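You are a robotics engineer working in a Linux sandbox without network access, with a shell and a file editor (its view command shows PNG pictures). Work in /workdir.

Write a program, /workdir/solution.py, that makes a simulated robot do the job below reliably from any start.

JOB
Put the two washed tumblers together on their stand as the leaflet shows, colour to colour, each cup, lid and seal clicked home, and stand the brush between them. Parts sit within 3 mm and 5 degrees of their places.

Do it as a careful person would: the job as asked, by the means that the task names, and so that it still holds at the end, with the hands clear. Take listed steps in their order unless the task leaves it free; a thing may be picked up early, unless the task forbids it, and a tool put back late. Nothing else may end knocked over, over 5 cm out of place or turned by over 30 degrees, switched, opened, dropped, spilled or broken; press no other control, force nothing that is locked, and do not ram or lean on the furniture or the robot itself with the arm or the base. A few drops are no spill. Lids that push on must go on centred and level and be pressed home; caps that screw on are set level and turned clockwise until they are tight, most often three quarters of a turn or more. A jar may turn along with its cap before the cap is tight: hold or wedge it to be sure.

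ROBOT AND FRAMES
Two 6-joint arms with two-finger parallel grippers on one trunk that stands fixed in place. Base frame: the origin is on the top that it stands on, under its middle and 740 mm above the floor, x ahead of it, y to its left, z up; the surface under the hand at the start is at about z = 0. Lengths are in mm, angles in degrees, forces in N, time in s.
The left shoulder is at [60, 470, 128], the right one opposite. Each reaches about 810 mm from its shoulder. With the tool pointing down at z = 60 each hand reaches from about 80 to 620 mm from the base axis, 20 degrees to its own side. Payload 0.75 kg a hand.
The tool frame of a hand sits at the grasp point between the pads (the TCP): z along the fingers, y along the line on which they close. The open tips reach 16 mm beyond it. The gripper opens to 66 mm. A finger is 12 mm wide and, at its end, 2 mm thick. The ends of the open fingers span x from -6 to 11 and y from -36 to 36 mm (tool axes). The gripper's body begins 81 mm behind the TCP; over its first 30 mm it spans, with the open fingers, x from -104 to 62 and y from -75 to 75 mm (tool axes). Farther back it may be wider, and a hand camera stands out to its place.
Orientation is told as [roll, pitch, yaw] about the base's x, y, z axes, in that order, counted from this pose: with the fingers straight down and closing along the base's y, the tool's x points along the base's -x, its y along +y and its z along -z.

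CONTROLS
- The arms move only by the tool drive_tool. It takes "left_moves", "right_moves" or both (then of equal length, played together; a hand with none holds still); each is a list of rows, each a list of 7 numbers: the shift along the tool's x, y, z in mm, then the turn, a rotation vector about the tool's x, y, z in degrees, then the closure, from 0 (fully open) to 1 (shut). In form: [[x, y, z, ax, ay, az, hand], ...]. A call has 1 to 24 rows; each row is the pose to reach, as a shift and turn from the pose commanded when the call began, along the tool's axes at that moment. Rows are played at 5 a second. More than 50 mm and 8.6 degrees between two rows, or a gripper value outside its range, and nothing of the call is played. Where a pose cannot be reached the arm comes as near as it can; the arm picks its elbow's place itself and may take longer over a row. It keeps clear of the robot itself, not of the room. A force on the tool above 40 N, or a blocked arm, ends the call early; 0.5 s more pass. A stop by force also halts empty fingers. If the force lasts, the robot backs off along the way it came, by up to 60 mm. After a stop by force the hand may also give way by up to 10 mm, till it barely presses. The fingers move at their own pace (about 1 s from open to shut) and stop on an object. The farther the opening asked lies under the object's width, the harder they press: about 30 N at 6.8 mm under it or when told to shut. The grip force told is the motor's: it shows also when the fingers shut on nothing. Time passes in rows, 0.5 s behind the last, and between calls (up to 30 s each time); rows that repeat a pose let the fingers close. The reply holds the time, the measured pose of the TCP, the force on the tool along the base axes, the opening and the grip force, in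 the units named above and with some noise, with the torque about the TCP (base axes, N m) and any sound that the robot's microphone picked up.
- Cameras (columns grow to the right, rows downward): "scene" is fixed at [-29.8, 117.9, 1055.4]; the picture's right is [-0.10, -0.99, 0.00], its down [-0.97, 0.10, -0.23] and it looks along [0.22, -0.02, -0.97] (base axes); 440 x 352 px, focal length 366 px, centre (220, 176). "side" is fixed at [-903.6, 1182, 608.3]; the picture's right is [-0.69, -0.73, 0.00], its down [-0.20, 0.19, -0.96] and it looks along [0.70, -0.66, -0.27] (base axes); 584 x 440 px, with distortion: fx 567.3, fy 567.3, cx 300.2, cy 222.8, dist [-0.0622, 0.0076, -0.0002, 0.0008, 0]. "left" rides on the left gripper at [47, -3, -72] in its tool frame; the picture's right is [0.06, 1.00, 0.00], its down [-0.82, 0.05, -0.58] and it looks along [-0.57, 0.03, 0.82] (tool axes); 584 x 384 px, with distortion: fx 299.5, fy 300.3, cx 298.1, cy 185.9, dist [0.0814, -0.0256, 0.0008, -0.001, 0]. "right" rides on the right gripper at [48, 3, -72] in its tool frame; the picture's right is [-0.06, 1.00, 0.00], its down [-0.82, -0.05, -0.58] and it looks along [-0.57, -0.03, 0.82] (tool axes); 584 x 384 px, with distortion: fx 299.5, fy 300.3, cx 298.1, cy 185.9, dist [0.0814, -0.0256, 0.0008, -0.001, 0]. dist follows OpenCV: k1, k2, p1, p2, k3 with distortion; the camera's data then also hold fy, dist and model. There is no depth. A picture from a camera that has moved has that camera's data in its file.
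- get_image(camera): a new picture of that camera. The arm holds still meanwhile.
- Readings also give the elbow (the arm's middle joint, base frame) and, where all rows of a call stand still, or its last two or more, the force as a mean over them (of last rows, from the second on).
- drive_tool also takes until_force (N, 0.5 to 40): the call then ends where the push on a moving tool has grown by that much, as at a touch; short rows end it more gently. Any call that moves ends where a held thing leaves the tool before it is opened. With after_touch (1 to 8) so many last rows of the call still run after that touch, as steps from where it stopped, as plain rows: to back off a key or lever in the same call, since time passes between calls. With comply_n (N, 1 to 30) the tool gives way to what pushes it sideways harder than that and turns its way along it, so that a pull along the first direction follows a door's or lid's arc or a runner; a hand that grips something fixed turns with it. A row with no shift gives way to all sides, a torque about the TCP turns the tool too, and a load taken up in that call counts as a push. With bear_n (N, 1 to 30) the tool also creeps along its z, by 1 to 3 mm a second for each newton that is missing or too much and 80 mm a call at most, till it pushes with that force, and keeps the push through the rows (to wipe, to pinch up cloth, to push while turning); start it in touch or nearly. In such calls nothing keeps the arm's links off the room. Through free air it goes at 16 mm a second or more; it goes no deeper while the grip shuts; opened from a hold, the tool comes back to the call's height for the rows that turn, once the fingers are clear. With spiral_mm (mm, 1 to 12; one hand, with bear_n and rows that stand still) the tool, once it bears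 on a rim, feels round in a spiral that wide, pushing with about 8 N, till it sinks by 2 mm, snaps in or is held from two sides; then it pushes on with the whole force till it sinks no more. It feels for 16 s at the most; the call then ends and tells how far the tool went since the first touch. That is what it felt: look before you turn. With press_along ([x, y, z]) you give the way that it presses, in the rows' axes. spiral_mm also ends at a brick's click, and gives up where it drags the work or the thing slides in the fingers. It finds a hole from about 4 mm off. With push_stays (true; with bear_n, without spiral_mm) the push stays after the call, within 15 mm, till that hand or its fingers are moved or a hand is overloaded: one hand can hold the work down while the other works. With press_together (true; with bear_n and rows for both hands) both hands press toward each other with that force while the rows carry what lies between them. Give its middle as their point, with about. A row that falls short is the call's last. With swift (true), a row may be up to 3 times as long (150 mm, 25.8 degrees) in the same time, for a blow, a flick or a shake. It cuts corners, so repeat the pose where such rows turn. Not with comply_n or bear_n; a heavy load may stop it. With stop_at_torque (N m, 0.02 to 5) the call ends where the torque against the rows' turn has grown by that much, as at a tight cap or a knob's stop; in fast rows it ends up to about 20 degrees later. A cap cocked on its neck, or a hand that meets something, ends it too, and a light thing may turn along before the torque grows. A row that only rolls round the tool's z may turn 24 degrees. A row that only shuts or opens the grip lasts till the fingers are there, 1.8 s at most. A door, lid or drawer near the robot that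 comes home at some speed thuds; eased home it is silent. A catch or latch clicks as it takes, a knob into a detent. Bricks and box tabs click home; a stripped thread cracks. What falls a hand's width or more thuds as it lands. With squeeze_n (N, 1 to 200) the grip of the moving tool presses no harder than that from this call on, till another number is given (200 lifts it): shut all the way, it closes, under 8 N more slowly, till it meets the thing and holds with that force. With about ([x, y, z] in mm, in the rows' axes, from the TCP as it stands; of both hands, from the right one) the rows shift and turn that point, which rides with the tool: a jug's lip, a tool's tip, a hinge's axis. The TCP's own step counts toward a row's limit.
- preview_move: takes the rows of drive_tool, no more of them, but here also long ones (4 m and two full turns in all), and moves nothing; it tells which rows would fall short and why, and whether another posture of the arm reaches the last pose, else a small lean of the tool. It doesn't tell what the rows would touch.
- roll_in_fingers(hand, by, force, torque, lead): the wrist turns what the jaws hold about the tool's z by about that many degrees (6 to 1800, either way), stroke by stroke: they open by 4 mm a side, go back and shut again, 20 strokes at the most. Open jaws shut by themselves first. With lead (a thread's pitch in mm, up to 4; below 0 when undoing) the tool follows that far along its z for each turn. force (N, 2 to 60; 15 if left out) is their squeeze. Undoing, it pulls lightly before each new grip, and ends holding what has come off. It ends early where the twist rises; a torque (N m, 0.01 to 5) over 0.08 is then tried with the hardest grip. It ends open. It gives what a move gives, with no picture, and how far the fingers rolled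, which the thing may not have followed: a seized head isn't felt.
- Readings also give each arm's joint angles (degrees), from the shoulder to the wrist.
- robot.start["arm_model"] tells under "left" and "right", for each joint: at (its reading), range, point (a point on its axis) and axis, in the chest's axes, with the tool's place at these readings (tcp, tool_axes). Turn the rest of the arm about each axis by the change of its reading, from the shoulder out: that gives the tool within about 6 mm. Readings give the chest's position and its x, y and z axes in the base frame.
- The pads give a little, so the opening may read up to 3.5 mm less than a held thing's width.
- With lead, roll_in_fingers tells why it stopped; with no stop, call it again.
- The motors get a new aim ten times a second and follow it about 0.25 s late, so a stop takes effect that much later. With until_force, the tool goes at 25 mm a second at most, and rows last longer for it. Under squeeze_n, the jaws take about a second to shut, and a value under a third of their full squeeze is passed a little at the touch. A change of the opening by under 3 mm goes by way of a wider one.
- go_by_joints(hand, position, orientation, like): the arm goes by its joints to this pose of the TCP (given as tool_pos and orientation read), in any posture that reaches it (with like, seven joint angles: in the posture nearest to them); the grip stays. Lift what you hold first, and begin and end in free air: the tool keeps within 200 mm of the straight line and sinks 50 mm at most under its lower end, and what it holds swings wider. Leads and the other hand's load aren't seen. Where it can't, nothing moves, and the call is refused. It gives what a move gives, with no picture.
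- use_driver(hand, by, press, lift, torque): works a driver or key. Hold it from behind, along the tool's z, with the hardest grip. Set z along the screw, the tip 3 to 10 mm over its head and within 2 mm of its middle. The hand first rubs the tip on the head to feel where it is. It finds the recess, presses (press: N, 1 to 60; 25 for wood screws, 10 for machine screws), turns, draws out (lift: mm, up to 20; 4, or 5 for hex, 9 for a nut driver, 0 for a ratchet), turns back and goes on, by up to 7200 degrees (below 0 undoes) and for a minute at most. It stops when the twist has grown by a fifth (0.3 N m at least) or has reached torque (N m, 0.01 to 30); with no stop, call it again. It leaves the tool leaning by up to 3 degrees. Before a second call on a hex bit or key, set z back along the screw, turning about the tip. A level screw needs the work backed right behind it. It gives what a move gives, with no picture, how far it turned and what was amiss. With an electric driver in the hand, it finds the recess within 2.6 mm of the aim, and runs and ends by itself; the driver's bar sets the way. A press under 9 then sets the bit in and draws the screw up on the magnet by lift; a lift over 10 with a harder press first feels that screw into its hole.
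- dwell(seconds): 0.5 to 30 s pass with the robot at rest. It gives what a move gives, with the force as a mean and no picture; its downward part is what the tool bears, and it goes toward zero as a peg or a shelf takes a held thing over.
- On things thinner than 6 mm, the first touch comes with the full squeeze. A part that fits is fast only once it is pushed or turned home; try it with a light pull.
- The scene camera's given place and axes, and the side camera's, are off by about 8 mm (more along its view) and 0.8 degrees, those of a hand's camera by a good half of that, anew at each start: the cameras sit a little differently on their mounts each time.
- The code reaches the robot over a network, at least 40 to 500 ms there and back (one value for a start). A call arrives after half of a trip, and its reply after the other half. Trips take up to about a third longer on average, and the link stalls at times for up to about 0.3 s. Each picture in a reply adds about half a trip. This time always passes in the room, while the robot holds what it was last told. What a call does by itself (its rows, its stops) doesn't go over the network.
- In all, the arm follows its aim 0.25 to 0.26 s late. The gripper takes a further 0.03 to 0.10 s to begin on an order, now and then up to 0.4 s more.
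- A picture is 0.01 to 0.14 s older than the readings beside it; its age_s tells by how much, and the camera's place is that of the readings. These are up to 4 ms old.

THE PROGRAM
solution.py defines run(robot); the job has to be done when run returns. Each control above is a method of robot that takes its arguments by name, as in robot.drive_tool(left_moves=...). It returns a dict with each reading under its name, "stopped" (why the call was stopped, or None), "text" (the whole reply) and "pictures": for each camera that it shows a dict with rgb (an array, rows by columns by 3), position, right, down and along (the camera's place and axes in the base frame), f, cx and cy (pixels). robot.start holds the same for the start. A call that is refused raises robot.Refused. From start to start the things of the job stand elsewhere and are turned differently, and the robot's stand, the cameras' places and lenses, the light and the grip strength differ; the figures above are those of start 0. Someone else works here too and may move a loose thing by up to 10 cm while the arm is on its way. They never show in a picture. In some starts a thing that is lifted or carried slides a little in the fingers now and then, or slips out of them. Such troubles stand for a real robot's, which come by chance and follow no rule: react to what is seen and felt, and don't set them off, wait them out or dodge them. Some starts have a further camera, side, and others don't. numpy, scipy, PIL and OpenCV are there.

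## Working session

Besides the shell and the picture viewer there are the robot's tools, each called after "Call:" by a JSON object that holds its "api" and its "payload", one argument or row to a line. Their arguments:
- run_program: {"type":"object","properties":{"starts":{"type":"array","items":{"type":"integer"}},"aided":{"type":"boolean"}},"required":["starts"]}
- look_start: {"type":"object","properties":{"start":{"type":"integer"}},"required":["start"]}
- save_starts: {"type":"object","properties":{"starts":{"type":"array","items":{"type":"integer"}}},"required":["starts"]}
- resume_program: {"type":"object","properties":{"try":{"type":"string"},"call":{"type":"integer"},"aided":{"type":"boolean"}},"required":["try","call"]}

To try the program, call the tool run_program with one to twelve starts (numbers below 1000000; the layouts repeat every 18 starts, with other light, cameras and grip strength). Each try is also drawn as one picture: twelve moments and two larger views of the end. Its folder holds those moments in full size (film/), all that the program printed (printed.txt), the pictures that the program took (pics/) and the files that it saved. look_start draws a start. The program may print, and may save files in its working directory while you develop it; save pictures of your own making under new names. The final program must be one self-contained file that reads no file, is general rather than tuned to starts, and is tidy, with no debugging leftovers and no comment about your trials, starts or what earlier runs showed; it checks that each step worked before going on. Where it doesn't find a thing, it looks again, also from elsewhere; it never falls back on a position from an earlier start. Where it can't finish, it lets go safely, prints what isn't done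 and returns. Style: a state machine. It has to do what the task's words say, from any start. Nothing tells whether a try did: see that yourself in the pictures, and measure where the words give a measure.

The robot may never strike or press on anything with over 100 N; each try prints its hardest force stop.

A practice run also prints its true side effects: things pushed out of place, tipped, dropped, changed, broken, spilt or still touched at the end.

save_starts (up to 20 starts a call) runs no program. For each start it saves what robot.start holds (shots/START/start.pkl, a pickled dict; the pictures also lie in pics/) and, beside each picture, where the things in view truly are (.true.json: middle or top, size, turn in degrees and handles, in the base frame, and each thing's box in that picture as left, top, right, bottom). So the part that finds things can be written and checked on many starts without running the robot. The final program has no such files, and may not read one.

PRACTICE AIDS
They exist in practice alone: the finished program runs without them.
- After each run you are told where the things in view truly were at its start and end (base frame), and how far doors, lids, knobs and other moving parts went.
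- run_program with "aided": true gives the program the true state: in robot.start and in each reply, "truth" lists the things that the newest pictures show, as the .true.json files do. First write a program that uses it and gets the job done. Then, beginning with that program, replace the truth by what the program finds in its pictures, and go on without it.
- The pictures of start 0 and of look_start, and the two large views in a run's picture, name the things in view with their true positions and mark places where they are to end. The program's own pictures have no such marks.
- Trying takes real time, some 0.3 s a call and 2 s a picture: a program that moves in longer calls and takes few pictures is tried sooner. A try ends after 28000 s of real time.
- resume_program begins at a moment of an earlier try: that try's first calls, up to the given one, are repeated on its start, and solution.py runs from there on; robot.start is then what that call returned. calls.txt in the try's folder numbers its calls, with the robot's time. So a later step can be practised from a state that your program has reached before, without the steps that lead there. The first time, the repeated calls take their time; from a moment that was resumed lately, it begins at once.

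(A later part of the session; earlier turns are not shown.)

```bash
cd /workdir; cat src/f_scene.py src/h_job.py
```

```text
# ------------------------------------------------------------------- scene

RODS = ('straw', 'brush')
LYING = turn(1, 90)
ROD_HEIGHT = 18.
FOUND, KEPT = .62, .5               # scores that a new and a tracked thing must reach
ON_TABLE = np.array([1, 1, .3, .1, .1, 1])


def clusters(points, radius, most):
    """Middles of the densest groups of table points."""
    middles = []
    while len(points) > 5 and len(middles) < most:
        near = np.linalg.norm(points[:, None] - points, axis=2) < radius
        group = near[near.sum(1).argmax()]
        middles.append(points[group].mean(0))
        points = points[np.linalg.norm(points - middles[-1], axis=1) > radius]
    return middles


def streaks(points, most):
    """Both ends of the longest thin streaks among table points."""
    found = []
    while len(points) > 15 and len(found) < most:
        angles = np.radians(np.arange(0, 180, 2))
        across = points[:, :2] @ [-np.sin(angles), np.cos(angles)]
        gap = np.abs(across[::len(points) // 40 + 1, None] - across)
        near = (gap < 5) & (np.linalg.norm(points[::len(points) // 40 + 1, None] - points, axis=2) < 180)[..., None]
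        merit = near.sum(1) - ((gap > 8) & (gap < 16)).sum(1)
        seed, angle = np.unravel_index(merit.argmax(), merit.shape)
        streak, points = points[near[seed, :, angle]], points[~near[seed, :, angle]]
        direction = np.linalg.svd(streak - streak.mean(0), full_matrices=False)[2][0]
        ends = np.percentile((streak - streak.mean(0)) @ direction, [1, 99])
        if np.ptp(ends) > 70:
            found.append(streak.mean(0) + ends[:, None] * direction)
    return found


class Leaflet:
    """The leaflet stands facing the robot like a tent; it is lighter than what lies before and beside it."""
    BACK, HALF, HEIGHT = 96., 210., 265.
    PLACES = np.mgrid[280:680:6, -280:281:12, :1].reshape(3, -1).T
    YAWS = range(-12, 13, 3)

    def __init__(self):
        self.merit, self.frame = np.zeros((len(self.YAWS), len(self.PLACES))), None

    def weigh(self, picture, view):
        foot = [[(4, y, 12), (-12, y, 0)] for y in range(-195, 196, 30)]
        sides = [[(z * self.BACK / self.HEIGHT, side * (self.HALF - inset), z) for inset in (10, -14)]
                 for side in (1, -1) for z in (25, 60, 95)]
        maps = np.array([np.log(cv2.GaussianBlur(picture.light, (0, 0), 1)), view.mask == 0])
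        for merit, yaw in zip(self.merit, self.YAWS):
            pairs = np.array(foot + sides) @ turn(2, yaw).T + self.PLACES[:, None, None]
            pixels = picture.lens.project(apply(inverse(view.camera), pairs))
            light, shown = (picture.lens.lookup(maps, layer, pixels) for layer in (0, 1))
            merit += (np.clip(light[..., 0] - light[..., 1] - .1, -.3, .3) * shown.min(2)).sum(1)
        if self.merit.max() > 1.5:
            yaw, place = np.nonzero(self.merit > .95 * self.merit.max())
            self.frame = pose(self.PLACES[place].mean(0), turn(2, np.array(self.YAWS)[yaw].mean()))

    def face(self):
        corners = np.array([(-12, self.HALF + 12, 0), (self.BACK, self.HALF + 12, self.HEIGHT)])
        return apply(self.frame, np.vstack([corners, corners * [1, -1, 1]]))

    def distance(self, points):
        x, y, z = apply(inverse(self.frame), points).T
        before = (z * self.BACK - x * self.HEIGHT) / np.hypot(self.BACK, self.HEIGHT)
        return np.max([before - 5, np.abs(y) - self.HALF - 12, z - self.HEIGHT], 0)


class Scene:
    """Finds the things in the hands' pictures and keeps track of them."""

    def __init__(self, robot):
        self.robot, self.belief = robot, Belief()
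        self.arms = {side: Arm(robot, side, self.belief) for side in SHOULDER}
        self.stand = Thing(self.belief, 'stand', '', stand_shape())
        self.leaflet = Leaflet()
        self.parts = {(kind, colour): Thing(self.belief, kind, colour, Shape(turned(kind, colour)))
                      for kind in ('boot', 'cup', 'lid', 'seal', 'straw', 'brush')
                      for colour in (('',) if kind == 'brush' else COLOURS)}
        self.things = [self.stand, *self.parts.values()]

    def present(self):
        return [thing for thing in self.things if thing.known and not thing.missed]

    def other(self, arm):
        return self.arms['left' if arm.side == 'right' else 'right']

    def view(self, arm, frame=None, other_frame=None):
        frame = arm.frame(arm.flange.q) if frame is None else frame
        other = self.other(arm)
        blocks = arm.blocks(frame)[:4] + other.blocks(other.frame() if other_frame is None else other_frame)
        return View(arm.lens, arm.camera_at(frame), blocks, self.present())

    def look(self, arm, data=None, surveying=False):
        """Takes a picture and updates all from it. Returns the fits of the things that it confirms."""
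        data = data or self.robot.get_image(camera=arm.side)['pictures'][arm.side]
        picture = Picture(data)
        arm.flange.moved_to(arm.sharpened(camera_pose(data) @ inverse(arm.mount)))
        self.other(arm).flange.moved_to(self.other(arm).q)
        if arm.width > arm.OPEN - .3:
            self.calibrate(arm, picture)
        eye = arm.camera.frame()[:3, 3]
        fits = {}
        for thing in sorted((t for t in self.things if t.known),
                            key=lambda t: (t is not self.stand, np.linalg.norm(t.middle() - eye))):
            fits[thing] = self.track(arm, picture, thing)
        fits.update(self.discover(arm, picture, [self.stand]))
        if surveying:
            self.leaflet.weigh(picture, self.view(arm))
        fits.update(self.discover(arm, picture, self.parts.values()))
        return {thing: fit for thing, fit in fits.items() if fit}

    def fit(self, arm, picture, view, thing, frame, extra=0.):
        jacobian = adjoint(inverse(frame)) @ (thing.jacobian() - arm.camera.jacobian())
        return Fit(picture, view, thing, frame, jacobian @ self.belief.cov @ jacobian.T + extra), jacobian

    def calibrate(self, arm, picture):
        """The open fingers tell where the camera sits on the hand."""
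        view = View(arm.lens, arm.camera.frame(), [], [])
        fit, jacobian = self.fit(arm, picture, view, arm.fingers, arm.fingers.frame())
        if fit.solve().score > KEPT:
            self.belief.update(jacobian, fit)

    def track(self, arm, picture, thing):
        view = self.view(arm)
        fit, jacobian = self.fit(arm, picture, view, thing, thing.frame())
        size = fit.scale * min(thing.shape.radius, 30)
        if not fit.usable or fit.shown < .2 or size < 2.2:
            return None
        fit.solve()
        if fit.score < .7:
            shaken = thing.spread(self.freedom(thing))
            second = self.fit(arm, picture, view, thing, thing.frame(), shaken)[0].solve()
            if second.score > max(fit.score + .15, FOUND) and second.shown > .35:
                thing.loosen(shaken)
                fit = second
        if fit.score > KEPT:
            self.belief.update(jacobian, fit)
            thing.missed = False
            return fit
        if fit.shown > .5 and fit.scale > .75 and (fit.score < .3 or fit.paint < .4) and thing.parent is None:
            thing.missed = True
        return None

    @staticmethod
    def freedom(thing):
        """How far a thing may have shifted unnoticed."""
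        if thing.parent is None:
            return ON_TABLE * [8, 8, 1, 1, 1, 5]
        return (4, 1, 4, 3, 8, 3) if thing.parent.kind == 'fingers' else (2, 2, 3, 3, 3, 0)

    def discover(self, arm, picture, things):
        """Searches the picture for those of the things whose place is not known."""
        wanted = [thing for thing in things if not thing.known or thing.missed]
        if not wanted:
            return {}
        view = self.view(arm)
        explained = view.mask.copy()
        for thing, frame in view.placed:
            for piece in thing.shape.pieces:
                arm.lens.cover(explained, apply(inverse(view.camera) @ frame, piece.hull), 3)
        if self.leaflet.frame is not None:
            arm.lens.cover(explained, apply(inverse(view.camera), self.leaflet.face()), 3)
        candidates = []
        for thing in wanted:
            fits = []
            for frame in self.guesses(picture, view, thing, explained):
                fit = self.guess(arm, picture, view, thing, frame, 1.)
                if fit.usable and fit.shown > .3:
                    fits.append((fit.search(.3), fit))
            for _, fit in sorted(fits, key=lambda x: -x[0])[:3]:
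                candidates.append(max(fit.refine(), self.guess(arm, picture, view, thing, fit.result(), .3).solve(),
                                      key=lambda f: f.score))
        found = {}
        for fit in sorted(candidates, key=lambda f: -f.score):
            thing, frame = fit.thing, fit.result()
            enough = {'stand': .4, 'straw': .85, 'brush': .85}.get(thing.kind, .6)
            if fit.score > FOUND and fit.shown > enough and thing not in found and self.room_for(thing, frame):
                thing.put(None, self.levelled(thing, frame, view.camera[:3, 3]), ON_TABLE * [25, 25, 1, 1, 1, 8])
                found[thing] = self.track(arm, picture, thing)
                thing.missed = not found[thing]
        return found

    def guess(self, arm, picture, view, thing, frame, freedom):
        """A fit that starts from a rough place on the table."""
        carry = adjoint(inverse(frame))
        camera = carry @ arm.camera.jacobian()
        free = carry @ adjoint(pose(apply(frame, thing.shape.middle))) * ON_TABLE * [12, 12, 1, 1, 1, 5] * freedom
        return Fit(picture, view, thing, frame, camera @ self.belief.cov @ camera.T + free @ free.T)

    def room_for(self, thing, frame):
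        middle = apply(frame, thing.shape.middle)
        return thing is self.stand or all(
            np.linalg.norm((other.middle() - middle)[:2]) > 20 for other in self.present() if other is not thing)

    @staticmethod
    def levelled(thing, frame, eye):
        """The pose standing or lying flat on the table that looks most like this one from the eye."""
        lying = thing.kind in RODS
        rotation = turn(2, bearing(frame[:3, 2])) @ LYING if lying else turn(2, bearing(frame[:3, 0]))
        sight = apply(frame, thing.shape.middle) - eye
        middle = eye + sight * ((ROD_HEIGHT if lying else thing.shape.middle[2]) - eye[2]) / sight[2]
        return pose(middle - rotation @ thing.shape.middle, rotation)

    def guesses(self, picture, view, thing, explained):
        def painted(paint, height):
            rows, columns = np.nonzero((picture.paints[PAINTS.index(paint)] > .6) & (explained == 0))
            if len(rows) < 20:
                return np.zeros((0, 3))
            rays = picture.lens.rays(np.c_[columns, rows][::len(rows) // 3000 + 1]) @ view.camera[:3, :3].T
            rays = rays[unit(rays)[:, 2] < -.3]
            points = view.camera[:3, 3] + rays * (height - view.camera[2, 3]) / rays[:, 2:]
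            points = points[(np.abs(points[:, :2] - [330, 0]) < [400, 720]).all(1)]
            return points[::len(points) // 600 + 1]

        if thing.kind == 'stand':
            return [pose(at - turn(2, yaw) @ RING_AT[colour] - 8 * UP, turn(2, yaw)) for colour in COLOURS
                    for at in clusters(painted(colour[0], BOARD_TOP + 8), 55, 4) for yaw in range(0, 360, 15)
                    if self.wood_beside(picture, view, at, turn(2, yaw) @ RING_AT[colour])]
        if thing.kind == 'straw':
            return [pose(ends.mean(0) - unit(ends[1] - ends[0]) * thing.shape.height / 2,
                         turn(2, bearing(ends[1] - ends[0])) @ LYING)
                    for ends in streaks(painted(thing.colour[0], ROD_HEIGHT), 2)]
        if thing.kind == 'brush':
            return [pose((a + b) / 2 - unit(b - a) * 58, turn(2, bearing(b - a)) @ LYING)
                    for ends in streaks(painted('l', ROD_HEIGHT), 4) for a, b in (ends, ends[::-1])]
        return [pose(at * [1, 1, 0]) for at in
                clusters(painted(thing.colour[0], thing.shape.middle[2]), 1.3 * thing.shape.reach, 5)]

    @staticmethod
    def wood_beside(picture, view, ring, offset):
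        points = ring - (offset * np.array([[0], [.8], [1], [1.2], [2]]) * [1, 1, 0])
        pixels = picture.lens.project(apply(inverse(view.camera), points))
        return picture.lens.lookup(picture.paints, PAINTS.index('w'), pixels).mean() > .5


# ----------------------------------------------------------------- the job

SURVEY = ((0, 270), (28, 270), (52, 290), (72, 280))        # degrees toward the middle, mm from the shoulder
TRIES = 7


def lookout(arm, swing, distance, height=250., lean=-8.):
    heading = swing * -np.sign(SHOULDER[arm.side][1])
    return arm.solve(pose(SHOULDER[arm.side] * [1, 1, 0] + turn(2, heading) @ [distance, 0, height], leaning(heading, lean)))


class Job:
    """The state machine. Each state does one step and returns the next state."""

    def __init__(self, robot):
        self.robot, self.scene = robot, Scene(robot)
        self.planner = Planner(self.scene)
        self.todo = list(self.scene.parts.values())
        self.tries = dict.fromkeys(self.todo, 0)
        self.part = self.plan = self.arm = self.watcher = None

    def run(self):
        state = self.survey
        while state:
            try:
                state = state()
            except (Trouble, self.robot.Refused) as trouble:
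                print(f'{self.part.name if self.part else "survey"}: {trouble}')
                state = self.recover

    # -- helpers

    def travel(self, arm, goal):
        if goal is None:
            raise Trouble(f'the {arm.side} hand cannot reach its goal')
        if np.abs(goal - arm.q).max() > .05:
            arm.anchor()
            legs = self.planner.route(arm, goal)
            if legs is None:
                self.park(self.scene.other(arm))
                legs = self.planner.route(arm, goal)
            if legs is None:
                raise Trouble(f'no clear way for the {arm.side} hand')
            arm.move(*legs)

    def park(self, arm):
        arm.anchor()
        legs = self.planner.route(arm, lookout(arm, *SURVEY[0]))
        if legs:
            arm.move(*legs)

    def make_room(self, *frames):
        """Parks the watching hand if it is near where the working hand is going."""
        room = Room(self.scene, self.scene.things, (self.watcher, self.watcher.q))
        bodies = [self.arm.body(q) for q in map(self.arm.solve, frames) if q is not None]
        if any((room.from_arm(points) - berth).min() < 28 for points, berth in bodies):
            self.park(self.watcher)

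    @property
    def handling(self):
        return HANDLING[self.part.kind]

    def pick_frame(self):
        return self.planner.pick_frame(self.part, self.plan.pick_heading, self.plan.lean, self.plan.end_over)

    def destination(self):
        """Where the part is to go, and how deep it enters there."""
        if self.plan.spot is not None:
            return pose(self.plan.spot), 0.
        return self.planner.seat(self.part), self.handling.entry

    def place_frame(self, height):
        """The fingers' frame that holds the part upright at a height over its destination."""
        seat = self.destination()[0]
        rotation = leaning(self.plan.place_heading, self.plan.lean)
        axis = rotation @ self.part.local[:3, 2]
        rotation = Rotation.from_rotvec(unit(np.cross(axis, UP)) * angle_between(axis, UP), degrees=True).as_matrix() @ rotation
        return pose(seat[:3, 3] + UP * height, rotation) @ pose(-self.part.local[:3, 3])

    def height(self):
        return self.arm.frame()[2] @ self.part.local[:, 3] - self.destination()[0][2, 3]

    def look_both(self):
        return {**self.scene.look(self.arm), **self.scene.look(self.watcher)}

    def pad(self):
        return self.arm.frame() @ pose(PAD)

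    # -- states

    def survey(self):
        for arm in self.scene.arms.values():
            self.scene.look(arm, self.robot.start['pictures'][arm.side], surveying=True)
        for arm in self.scene.arms.values():
            for swing, distance in SURVEY[::-1]:
                self.travel(arm, lookout(arm, swing, distance))
                self.scene.look(arm, surveying=True)
        return self.choose

    def choose(self):
        if not self.todo:
            return self.finish
        self.part = self.todo[0]
        self.tries[self.part] += 1
        if self.tries[self.part] > TRIES:
            return self.finish
        present = self.scene.present()
        return self.prepare if self.part in present and self.scene.stand in present else self.search

    def search(self):
        for arm in self.scene.arms.values():
            for swing, distance in SURVEY:
                self.travel(arm, lookout(arm, swing, distance))
                self.scene.look(arm)
            self.travel(arm, lookout(arm, *SURVEY[0]))
        return self.choose

    def prepare(self):
        self.plan = self.planner.plan(self.part)
        self.arm, self.watcher = self.plan.arm, self.scene.other(self.plan.arm)
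        self.make_room(self.pick_frame(), raised(self.pick_frame(), self.planner.pick_rise(self.part)))
        return self.approach

    def approach(self):
        arm, part = self.arm, self.part
        if abs(arm.width - self.handling.opening) > 2:
            arm.set_fingers(self.handling.opening)
        expected = part.middle()
        self.travel(arm, arm.solve(raised(self.pick_frame(), self.planner.pick_rise(part))))
        if part not in self.scene.look(arm):
            part.missed = True
            raise Trouble('it is not where it was')
        return self.grasp if np.linalg.norm(part.middle() - expected) < 12 else self.choose

    def grasp(self):
        arm, part, goal = self.arm, self.part, self.pick_frame()
        rise = self.planner.pick_rise(part)
        arm.settle(raised(goal, rise - HOVER + 6), PAD, (1.2, 1.2, 3))
        arm.settle(goal, PAD, (2, 2, 1.3))
        arm.set_fingers(0)
        if not -5 < arm.width - self.handling.width < 2:
            arm.set_fingers(self.handling.opening)
            arm.glide(raised(goal, rise))
            raise Trouble('the fingers did not close on it')
        frame = part.frame()
        if self.plan.end_over:
            frame = frame @ pose(UP * part.shape.height, turn(1, 180))
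        off_centre = (inverse(arm.frame()) @ frame @ [0, 0, self.handling.tips, 1])[1]
        frame = pose(-off_centre * arm.frame()[:3, 1]) @ frame
        arm.flange.moved_to(arm.q)
        part.put(arm.fingers, frame, (2, .6, 2, 1.5, 3, 1.5), self.pad())
        arm.held = part
        arm.glide(raised(goal, rise), ease=6)
        return self.carry

    def carry(self):
        """Brings the part over its seat, and posts the other hand's camera where it sees the part go in."""
        seat, entry = self.destination()
        frames = [self.place_frame(height) for height in (entry + HOVER - 6, 0, entry + 5)]
        self.make_room(*frames)
        self.travel(self.arm, self.arm.solve(frames[0]))
        watched = [(self.part, raised(seat, entry + 5))]
        if self.plan.spot is None:
            watched.append((self.planner.support(self.part), self.planner.support(self.part).frame()))
        busy = [q for q in map(self.arm.solve, frames) if q is not None]
        legs = self.planner.watch_post(self.watcher, seat[:3, 3] + UP * entry, watched, busy)
        if legs:
            self.watcher.anchor()
            self.watcher.move(*legs)
        if self.watcher.closure:
            self.watcher.set_fingers(Arm.OPEN)
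        return self.aim

    def aim(self):
        """Measures the part in the fingers and its seat, and brings the one just over the other."""
        self.part.loosen(self.part.spread((1.5, .3, 1.5, .7, 2, .7)))
        if self.part not in self.look_both():
            raise Trouble('it does not show in the fingers')
        entry = self.destination()[1]
        self.arm.glide(self.place_frame(entry + 9))
        if self.part.kind in RODS:
            self.scene.look(self.watcher)
        self.arm.settle(self.place_frame(entry + 4), self.part.local[:3, 3], (.8, .8, 2.5))
        return self.insert

    def insert(self):
        arm, entry = self.arm, self.destination()[1]
        arm.heard = ''
        for depth in (3, 8, 14, 22, 35, 60, 95, 200):
            height = max(entry - depth, 0)
            arm.glide(self.place_frame(height), pace=10, learn=False)
            if self.height() > max(height + 4, 7):
                arm.glide(self.place_frame(entry + HOVER - 6))
                raise Trouble('it does not go in')
            if height == 0:
                break
        self.bear(self.handling.press if self.plan.spot is None else 4)
        return self.release

    def bear(self, force):
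        arm = self.arm
        rest, point = arm.aim, apply(arm.frame(), PAD)
        for push in np.arange(force, 0, -6)[::-1]:
            arm.send([rest + arm.pushing(point, -UP * push)])
        arm.send([arm.q - arm.lag(arm.q).mean(0)])

    def release(self):
        arm, part = self.arm, self.part
        arm.flange.moved_to(arm.q)
        frame = part.frame()
        arm.held = None
        arm.set_fingers(self.handling.opening)
        seat = self.destination()[0]
        if self.plan.spot is None:
            part.put(self.planner.support(part), raised(seat, np.clip(frame[2, 3] - seat[2, 3], 0, 4)), (1, 1, 2, 1.5, 1.5, 0))
            self.scene.stand.loosen(self.scene.stand.spread((1, 1, 0, 0, 0, .5)))
        else:
            part.put(None, seat, ON_TABLE * [3, 3, 1, 1, 1, 0])
        arm.glide(raised(arm.frame(), part.shape.height - self.handling.tips + HOVER), ease=6)
        return self.check

    def check(self):
        self.look_both()
        if self.plan.spot is None:
            self.todo.remove(self.part)
        return self.choose

    def recover(self):
        if self.part and self.tries[self.part] < TRIES and self.arm and self.arm.held:
            self.tries[self.part] += 1
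            return self.aim
        return self.choose if self.part and not (self.arm and self.arm.held) else None

    def finish(self):
        for arm in self.scene.arms.values():
            self.travel(arm, lookout(arm, *SURVEY[0]))
        print('Not done: ' + ', '.join(part.name for part in self.todo) if self.todo else 'All parts are in place.')


def run(robot):
    Job(robot).run()
```

```bash
cd /workdir; cat src/g_plan.py; cat dev/instr.py dev/build.sh dev/pr.sh dev/xbase.py
```

```text
# ---------------------------------------------------------------- planning

@dataclass
class Handling:
    """How a kind of part is taken and where it goes."""
    support: str        # the kind that it goes into
    seat: float         # its height on that support
    entry: float        # how deep it goes in
    tips: float         # height of the fingertips on the part
    width: float        # its width there
    opening: float
    press: float        # force that brings it home
    clicks: bool


HANDLING = {
    'boot': Handling('stand', 0., 12.4, 16., 59., 66., 6., False),
    'cup': Handling('boot', 4.3, 25.7, 86., 58., 66., 30., True),
    'lid': Handling('cup', 96.35, 8.65, 10., 59., 66., 30., True),
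    'seal': Handling('lid', 14.05, 7.85, 9.8, 27., 46., 25., True),
    'straw': Handling('seal', -106.4, 125.4, 150., 8., 28., 0., False),
    'brush': Handling('stand', 0., 45.8, 152., 9., 28., 0., False),
}
PAD = np.array([3.4, 0, 11])        # where the fingers bear on a part, in their frame
HOVER = 22.                         # gap over a part or a seat at which the hand looks once more
FIXED = [(0, 0, 45, 1000)] + [(*at[:2], 85, 170) for at in SHOULDER.values()]       # mast and arm bases
WALL = 720.


def grip_frame(part, heading, lean):
    """The fingers' frame in the part's own frame."""
    drop = 4.8 * np.cos(np.radians(lean)) + 5 * abs(np.sin(np.radians(lean)))
    return pose(UP * (HANDLING[part.kind].tips + drop), leaning(heading, lean)) @ pose(-PAD)


def upright(frame):
    return frame[2, 2] > .7


def awkwardness(q):
    return np.inf if q is None else 40 / (joint_margin(q) + 2) + abs(q[3]) / 40 + abs(q[5]) / 60


@dataclass
class Plan:
    cost: float
    arm: Arm
    lean: float
    pick_heading: float
    end_over: bool          # a straw is taken by its other end
    place_heading: float
    spot: np.ndarray = None     # where the part is set down for the other arm, if it is


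class Room:
    """The things as upright cylinders, for keeping a hand and its load clear of them."""

    def __init__(self, scene, without=(), other=None):
        rows = list(FIXED)
        for thing in scene.things:
            if not thing.known or thing in without or any(thing is arm.held for arm in scene.arms.values()):
                continue
            frame, shape = thing.frame(), thing.shape
            if thing.kind == 'stand':
                rows += [(*apply(frame, (x, 0, 0))[:2], 48, BOARD_TOP + 12.4) for x in (-56, 0, 56)]
                rows.append((*apply(frame, TUBE_AT)[:2], 10.2, shape.height))
            elif frame[2, 2] > .98:
                rows.append((*thing.middle()[:2], shape.radius + 2 * (thing.parent is None), frame[2, 3] + shape.height))
            else:
                axis = apply(frame, np.outer(np.linspace(0, shape.height, int(shape.height / 20) + 2), UP))
                rows += [(x, y, max(shape.radius, 15), z + shape.radius) for x, y, z in axis]
        self.cylinders, self.leaflet = np.array(rows, float), scene.leaflet
        self.capsules = [] if other is None else self.arm_capsules(*other)

    @staticmethod
    def arm_capsules(arm, q):
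        frame, elbow = arm.frame(q), elbow_at(arm.side, q)
        wrist = apply(frame, (0, 0, -200))
        hand = [((0, 0, -200), (0, 0, -20), 50), ((0, -50, -85), (0, 50, -85), 45), ((40, 0, -90), (-80, 0, -105), 42)]
        return [(SHOULDER[arm.side], elbow, 55), (elbow, wrist, 55)] + [(*apply(frame, (a, b)), r) for a, b, r in hand]

    def distance(self, points):
        middle = points.mean(0)
        reach = np.linalg.norm(points - middle, axis=1).max() + 50
        x, y, radius, top = self.cylinders[np.hypot(*(self.cylinders[:, :2] - middle[:2]).T) - self.cylinders[:, 2] < reach].T
        beside, above = np.hypot(points[:, :1] - x, points[:, 1:2] - y) - radius, points[:, 2:] - top
        gaps = np.where((beside > 0) & (above > 0), np.hypot(beside, above), np.maximum(beside, above))
        gaps = [gaps.min(1, initial=200), points[:, 2], WALL - points[:, 0]]
        if self.leaflet.frame is not None:
            gaps.append(self.leaflet.distance(points))
        return np.min(gaps + [self.from_arm(points)], 0)

    def from_arm(self, points):
        gaps = np.full(len(points), 200.)
        for a, b, radius in self.capsules:
            along = np.clip((points - a) @ (b - a) / ((b - a) @ (b - a)), 0, 1)
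            gaps = np.minimum(gaps, np.linalg.norm(points - a - along[:, None] * (b - a), axis=1) - radius - 15)
        return gaps

    def gaps(self, arm, q, width, load=None):
        """Spare room of the arm at readings q: of the fingertips and load, and of all the rest."""
        points, berth = arm.body(q, width, load)
        spare = self.distance(points) - berth
        return spare[berth < 2].min(), spare[berth >= 2].min()


class Planner:
    def __init__(self, scene):
        self.scene = scene

    def support(self, part):
        kind = HANDLING[part.kind].support
        return self.scene.stand if kind == 'stand' else self.scene.parts[kind, part.colour]

    def seat(self, part):
        """Where the part belongs."""
        at = {'boot': RING_AT.get(part.colour), 'brush': TUBE_AT}.get(part.kind, UP * HANDLING[part.kind].seat)
        frame = self.support(part).frame()
        if part.kind == 'straw':
            return pose(apply(frame, UP * 10) + at - UP * 10)
        return pose(apply(frame, at))

    @staticmethod
    def pick_frame(part, heading, lean, end_over):
        frame = part.frame()
        if upright(frame):
            return pose(frame[:3, 3]) @ grip_frame(part, heading, lean)
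        along = frame[:3, 2] * (-1 if end_over else 1)
        lying = pose(part.middle() - along * part.shape.height / 2, turn(2, bearing(along)) @ LYING)
        hand = lying @ grip_frame(part, heading, lean)
        return raised(hand, max(0, 1.5 - apply(hand, hand_blocks(0)[0][:4])[:, 2].min()))

    @staticmethod
    def cheapest(room, arm, options, rise, width):
        """Of (key, hand frame) options, the handiest that has room there and on the way up: its cost and key."""
        ranked = []
        for key, frame in options:
            low = arm.solve(raised(frame, -3))
            high = None if low is None else arm.solve(raised(frame, rise))
            if high is not None:
                ranked.append(((awkwardness(low) + awkwardness(high)) / 2, key, frame, high))
        best = np.inf, None
        for cost, key, frame, high in sorted(ranked, key=lambda option: option[0]):
            if cost >= best[0]:
                break
            tips, body = room.gaps(arm, arm.solve(frame), width)
            if tips > -1 and body > 0 and min(room.gaps(arm, high, width)) > 3:
                best = min(best, (cost + 30 / (min(body, 25) + 3) - 1, key))
        return best

    def best_pick(self, room, arm, part, lean):
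        if upright(part.frame()):
            keys = [(heading, False) for heading in range(-180, 180, 15)]
        else:
            keys = [(0 if lean > 0 else 180, end_over) for end_over in {False, part.kind == 'straw'}]
        options = [(key, self.pick_frame(part, key[0], lean, key[1])) for key in keys]
        return self.cheapest(room, arm, options, self.pick_rise(part), HANDLING[part.kind].opening)

    @staticmethod
    def pick_rise(part):
        return HOVER + (part.shape.height - HANDLING[part.kind].tips if upright(part.frame()) else 12)

    def best_place(self, room, arm, part, lean, seat, entry):
        options = [(heading, seat @ grip_frame(part, heading, lean)) for heading in range(-180, 180, 15)]
        return self.cheapest(room, arm, options, entry + HOVER, HANDLING[part.kind].opening)

    @staticmethod
    def leans(part):
        """The leans to hold a part at, with their costs."""
        if part.kind in RODS:
            return [(lean, (lean < 0) + abs(abs(lean) - 55) / 25) for lean in (-90, -70, -55, -40, 40, 55, 70, 80, 90, 100)]
        return [(lean, (lean / 18) ** 2) for lean in (-20, -10, 0, 10, 20, 28, 35, 42)]

    def plan(self, part):
        """The best way to get the part to its seat: at once, or by way of a spot that both arms reach."""
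        room, seat = Room(self.scene, [part]), self.seat(part)
        picks, places, plans = {}, {}, []
        for arm in self.scene.arms.values():
            for lean, cost in self.leans(part):
                picks[arm, lean] = pick = self.best_pick(room, arm, part, lean)
                places[arm, lean] = place = self.best_place(room, arm, part, lean, seat, HANDLING[part.kind].entry)
                if pick[1] is not None and place[1] is not None:
                    plans.append(Plan(cost + pick[0] + place[0], arm, lean, *pick[1], place[1]))
        if min((plan.cost for plan in plans), default=np.inf) > 18 and part.kind not in RODS:
            plans += self.relays(room, part, picks, places)
        if not plans:
            raise Trouble(f'no hand can take the {part.name} to its place')
        return min(plans, key=lambda plan: plan.cost)

    def relays(self, room, part, picks, places):
        def handiest(costs, arm):
            return min((cost + costs[arm, lean][0], lean) for lean, cost in self.leans(part))

        spots = np.mgrid[140:421:20, -260:261:20, 3:4].reshape(3, -1).T
        bare = Room(self.scene, [part])
        bare.cylinders[:, 3] = 1000
        free = np.minimum(bare.distance(spots + UP * 60) - part.shape.radius, 30)
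        plans = []
        for giver in self.scene.arms.values():
            taker = self.scene.other(giver)
            (pick_cost, lean), (place_cost, taker_lean) = handiest(picks, giver), handiest(places, taker)
            if np.isfinite(pick_cost + place_cost):
                far = np.max([np.linalg.norm(spots - at, axis=1) for at in SHOULDER.values()], 0)
                for spot in [spots[i] * [1, 1, 0] for i in np.argsort(far - 4 * free) if free[i] > 15][:12]:
                    taken = self.best_place(room, taker, part, taker_lean, pose(spot), 15)[0]
                    for given_lean, cost in self.leans(part):
                        pick = picks[giver, given_lean]
                        if np.isfinite(taken + pick[0]) and lean <= given_lean <= lean + 20:
                            given, heading = self.best_place(room, giver, part, given_lean, pose(spot), 15)
                            if heading is not None:
                                total = 4 + cost + pick[0] + place_cost + (given + taken) / 2
                                plans.append(Plan(total, giver, given_lean, *pick[1], heading, spot))
                    if len(plans) > 4:
                        break
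        return plans

    def watch_post(self, arm, target, watched, busy=()):
        """The route to where the arm best sees the (thing, frame) pairs, clear of the other's busy poses."""
        scene, other = self.scene, self.scene.other(arm)
        rooms = [Room(scene, other=(other, q)) for q in (other.q, *busy)]
        ranked = [(np.linalg.norm(arm.camera.frame()[:3, 3] - target) / 100 - .5, arm.q)]
        for swing in (0, -20, 20, -40, 40):
            heading = bearing(target - SHOULDER[arm.side]) + swing
            for distance in (230, 290, 360, 440):
                for slope, aside in ((20, 30), (32, 28), (45, 20), (60, 17)):
                    eye = target - turn(2, heading) @ turn(1, slope) @ [distance, 0, 0]
                    q = arm.solve(pose(eye, leaning(heading, 90 - slope - aside)) @ pose(-arm.camera.local[:3, 3]))
                    if q is not None:
                        ranked.append((distance / 100 + awkwardness(q) / 10 + abs(slope - 32) / 60, q))
        best = np.inf, None
        for cost, q in sorted(ranked, key=lambda option: option[0]):
            if cost >= best[0]:
                break
            if min(min(room.gaps(arm, q, arm.width)) for room in rooms) > 30:
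                view = scene.view(arm, arm.frame(q), other.frame(busy[-1]) if busy else None)
                cost += 5 * (1 - np.mean([view.edges(thing, frame)[2] for thing, frame in watched]))
                legs = None if cost >= best[0] else [] if q is arm.q else self.route(arm, q)
                if legs is not None:
                    best = cost, legs
        return best[1]

    def route(self, arm, goal):
        """Legs of joint readings that take the arm and its load clear of everything to the goal, or None."""
        room = Room(self.scene, other=(self.scene.other(arm), self.scene.other(arm).q))
        load = None
        if arm.held:
            shape = arm.held.shape
            axis = np.outer(np.linspace(0, shape.height, 14), UP)
            load = apply(arm.held.local, np.vstack([shape.hull, axis]))
        loose = [thing.shape.height for thing in self.scene.things if thing.parent is None and thing.kind not in RODS]
        floor = 0 if arm.held else max(loose) + 20

        def spare(q):
            return np.array([min(room.gaps(arm, q, arm.width, load)), arm.frame(q)[2, 3] - 16])

        def exits(q):
            frame = arm.frame(q)
            inward = unit((SHOULDER[arm.side] - frame[:3, 3]) * [1, 1, 0])
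            found = [arm.solve(pose(UP * up + inward * back) @ frame)
                     for up, back in ((35, 0), (70, 0), (70, 40), (110, 0), (110, 80), (160, 0), (160, 120), (230, 160))]
            return [q] + [x for x in found if x is not None]

        def length(a, b):
            return np.abs((a - b) * [8, 8, 6, 3, 3, 2]).max()

        ends = [(arm.frame(q)[:3, 3], spare(q)) for q in (arm.q, goal)]

        def clear(a, b):
            for share in sorted(np.linspace(0, 1, int(length(a, b) / 18) + 2), key=lambda s: abs(s - .5)):
                q = a + (b - a) * share
                at = arm.frame(q)[:3, 3]
                needed = np.min([[22, floor]] + [had - 4 + np.hypot(*(at - end)[:2]) * np.array([.25, .8])
                                                 for end, had in ends], 0)
                if (spare(q) < needed).any():
                    return False
            return True

        outs, ins = ([x for x in exits(q) if clear(q, x)] for q in (arm.q, goal))
        for a, b in sorted(((a, b) for a in outs for b in ins),
                           key=lambda ab: length(arm.q, ab[0]) + length(*ab) + length(ab[1], goal)):
            if clear(a, b):
                return [[q] for before, q in zip((arm.q, a, b), (a, b, goal)) if q is not before]
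        return None


# ======== dev instrumentation ========
import pickle,time,io,os,zlib
np.set_printoptions(precision=2,suppress=True,linewidth=200)
TRUTH={'stand':'tumbler stand','leaflet':'leaflet','brush':'straw brush'}
for _c in COLOURS:
    for _k,_n in dict(boot='silicone boot',cup='tumbler',lid='tumbler lid',seal='straw seal',straw='straw').items(): TRUTH[f'{_c} {_k}']=f'{_c} {_n}'
_NS=globals()
class _P(pickle.Pickler):
    def persistent_id(s,o):
        if isinstance(o,type) and _NS.get(o.__name__) is o and o.__module__==_NS['__name__']: return ('cls',o.__name__)
        if isinstance(o,_Spy): return ('robot',)
class _Spy:
    def __init__(s,robot): s._r=robot; s.start=robot.start; s.Refused=robot.Refused; s.n=0; s.clock=0; s.truth={}; s.log=[]; s.note(robot.start)
    def note(s,r):
        s.clock=r.get('clock',s.clock)
        if 'truth' in r:
            t=r['truth']; s.truth={x['name']:x for x in (t['things'] if isinstance(t,dict) else t)}
    def __getattr__(s,k):
        f=getattr(s._r,k)
        def g(**kw):
            s.n+=1; r=f(**kw); s.note(r); s.log.append((s.n,k,kw,{a:b for a,b in r.items() if a!='pictures'}))
            if k!='get_image':
                ex=[l for l in r['text'].split('\n') if not l.startswith(('left_','right_','chest','clock'))]
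                side='left' if 'left_moves' in kw or kw.get('hand')=='left' else 'right'
                if VERB or r['stopped'] or any(w in r['text'].lower() for w in('click','sound','heard','thud','reach')):
                    print(f'      #{s.n} t{s.clock:.1f} {k} {side} z{r[side+"_tool_pos"][2]:.1f} F{r[side+"_contact_force"]} w{r[side+"_grip_width"]} g{r[side+"_gripper_force"]} stop={r["stopped"]} | {" / ".join(ex)[:260]}')
            return r
        return g
VERB=False
def _snap(job,name,extra=None):
    b=io.BytesIO(); _P(b).dump((job,extra)); open(name,'wb').write(zlib.compress(b.getvalue(),1))
def overlay(scene,arm,data,fits,scale=1,label=''):
    im=cv2.resize(data['rgb'][::-1,::-1,::-1],None,fx=scale,fy=scale,interpolation=cv2.INTER_CUBIC).copy(); view=scene.view(arm); W=arm.lens.size-1
    cs,_=cv2.findContours(view.mask[::-1,::-1].copy(),cv2.RETR_LIST,cv2.CHAIN_APPROX_SIMPLE); cv2.drawContours(im,[(c*scale).astype(np.int32) for c in cs],-1,(90,90,0),1)
    for t in scene.things:
        if not t.known: continue
        pts,_,sh=view.edges(t,t.frame())
        if not len(pts): continue
        u=(W-arm.lens.project(apply(inverse(view.camera)@t.frame(),pts))+.5)*scale-.5; f=fits.get(t); col=(255,0,255) if f else (0,0,255) if t.missed else (0,255,255)
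        for p in u: cv2.circle(im,tuple(np.round(p*16).astype(int).tolist()),8,col,-1,cv2.LINE_AA,4)
        cv2.putText(im,t.kind[:3]+(f' {f.edge*100:.0f}/{f.paint*100:.0f}/{f.shown*100:.0f}' if f else ''),tuple(np.clip(u.min(0)-[0,3],[0,10],None).astype(int).tolist()),0,.38,(0,255,0),1,cv2.LINE_AA)
    if scene.leaflet.frame is not None:
        f=apply(inverse(view.camera),scene.leaflet.face()[[0,1,3,2]])
        for a,b in zip(f,np.roll(f,1,0)):
            P=np.linspace(a,b,40); P=P[P[:,2]>30]
            for p in (W-arm.lens.project(P))*scale: cv2.circle(im,tuple(np.clip(p,-99,9999).astype(int).tolist()),1,(255,255,0),-1)
    cv2.putText(im,label,(4,im.shape[0]-5),0,.45,(0,255,255),1,cv2.LINE_AA)
    return im
def _short(t): return t.colour[:1]+t.kind[:3]
def run(robot):
    spy=_Spy(robot); job=Job(spy); st={'n':0,'state':''}; look=Scene.look; t00=time.process_time()
    def mylook(scene,arm,data=None,*a,**k):
        data=data or spy.get_image(camera=arm.side)['pictures'][arm.side]; st['n']+=1; n=st['n']
        _snap(job,f'look_{n:03d}.pkz',(arm.side,data,a,k,spy.truth)); t0=time.process_time()
        fits=look(scene,arm,data,*a,**k); dt=time.process_time()-t0
        cv2.imwrite(f'ov_{n:03d}.jpg',overlay(scene,arm,data,fits,1,f'{n} {arm.side} {st["state"]} {job.part.name if job.part else ""}'),[1,92])
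        out=[]
        for t in scene.things:
            if t in fits or (t.known and t.missed):
                e=np.round(t.middle()-spy.truth[TRUTH[t.name]]['centre']).astype(int).tolist() if TRUTH[t.name] in spy.truth else ''
                out.append(f'{_short(t)}:'+(f'{fits[t].score*100:.0f}' if t in fits else 'MISS')+str(e).replace(' ',''))
        print(f'    look {n} {arm.side} {dt:.1f}s',' '.join(out))
        return fits
    Scene.look=mylook
    def wrap(name):
        f=getattr(Job,name)
        def g(s):
            global VERB
            st['state']=name; VERB=name in LOUD
            print(f'  [{spy.n} t{spy.clock:.0f}] {name} {s.part.name if s.part else ""}'+(f' {s.arm.side} lean {s.plan.lean} cost {s.plan.cost:.0f} spot {s.plan.spot}' if name=='approach' else ''))
            if name in('release','insert') and s.arm.held: print('      part vs seat',pose_step(inverse(s.destination()[0])@pose(s.part.frame()[:3,3]))[:3],'axis',np.degrees(s.part.frame()[:2,2]))
            return f(s)
        g.__name__=name; setattr(Job,name,g)
    for name in STATES:
        if hasattr(Job,name): wrap(name)
    try: job.run()
    finally:
        pickle.dump(spy.log,open('log.pkl','wb')); _snap(job,'end.pkz'); print('cpu',round(time.process_time()-t00),'clock',spy.clock,'calls',spy.n,'looks',st['n'])
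STATES='survey choose search prepare approach grasp carry aim insert release check recover finish press inspect regrip abandon right'.split()
LOUD=('insert','grasp','release','press')
#!/bin/bash
# build.sh [dev]
cd /workdir; cat src/*.py > solution.py; if [ "$1" = dev ]; then cat dev/instr.py >> solution.py; fi; python3 -m py_compile solution.py && wc -l solution.py
#!/bin/bash
sed 's/| .*joints allow a turn about the tool.s z of: \[[^]]*\]/|/; s/ drive_tool//; s/ stop=None//' /workdir/runs/$1/printed.txt

class X:
    def __init__(s,robot,c,side=None):
        s.c=c; s.robot=robot; s.r=robot.start; s.side=side or ('left' if s.r['left_gripper_force']>10 else 'right'); s.g=1. if s.r[s.side+'_gripper_force']>10 else 1-s.r[s.side+'_grip_width']/66
    def R(s): return Rotation.from_euler('xyz',s.r[s.side+'_orientation'],degrees=True).as_matrix()@FINGERS_DOWN
    def F(s): return s.r[s.side+'_contact_force'][2]
    def mv(s,d,rot=(0,0,0),n=1,tag='',g=None,quiet=False,**k):
        if g is not None: s.g=g
        v=s.R().T@np.array(d,float); w=s.R().T@np.array(rot,float); side=s.side
        r=s.r=s.robot.drive_tool(**{side+'_moves':[[*(v*i/n).tolist(),*(w*i/n).tolist(),float(np.clip(s.g,0,1))] for i in range(1,n+1)]},**k)
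        tr=' '.join(f"{t['name'].split()[-1][:3]}({t['centre'][0]:.0f},{t['centre'][1]:.0f},{t['centre'][2]:.0f})t{t['tilt']}" for t in r.get('truth',[]) if t['name'].startswith(s.c) and t['centre'][2]>22)
        if not quiet or r.get('heard'): print(tag,*np.round(d,1),*([] if not any(rot) else rot),'|',*r[side+'_tool_pos'],'| F',*r[side+'_contact_force'],'| T',*r[side+'_ft_torque'][:2],'w',r[side+'_grip_width'],r['stopped'] or '',tr,str(r.get('heard','')).upper())
        return str(r.get('heard',''))
```

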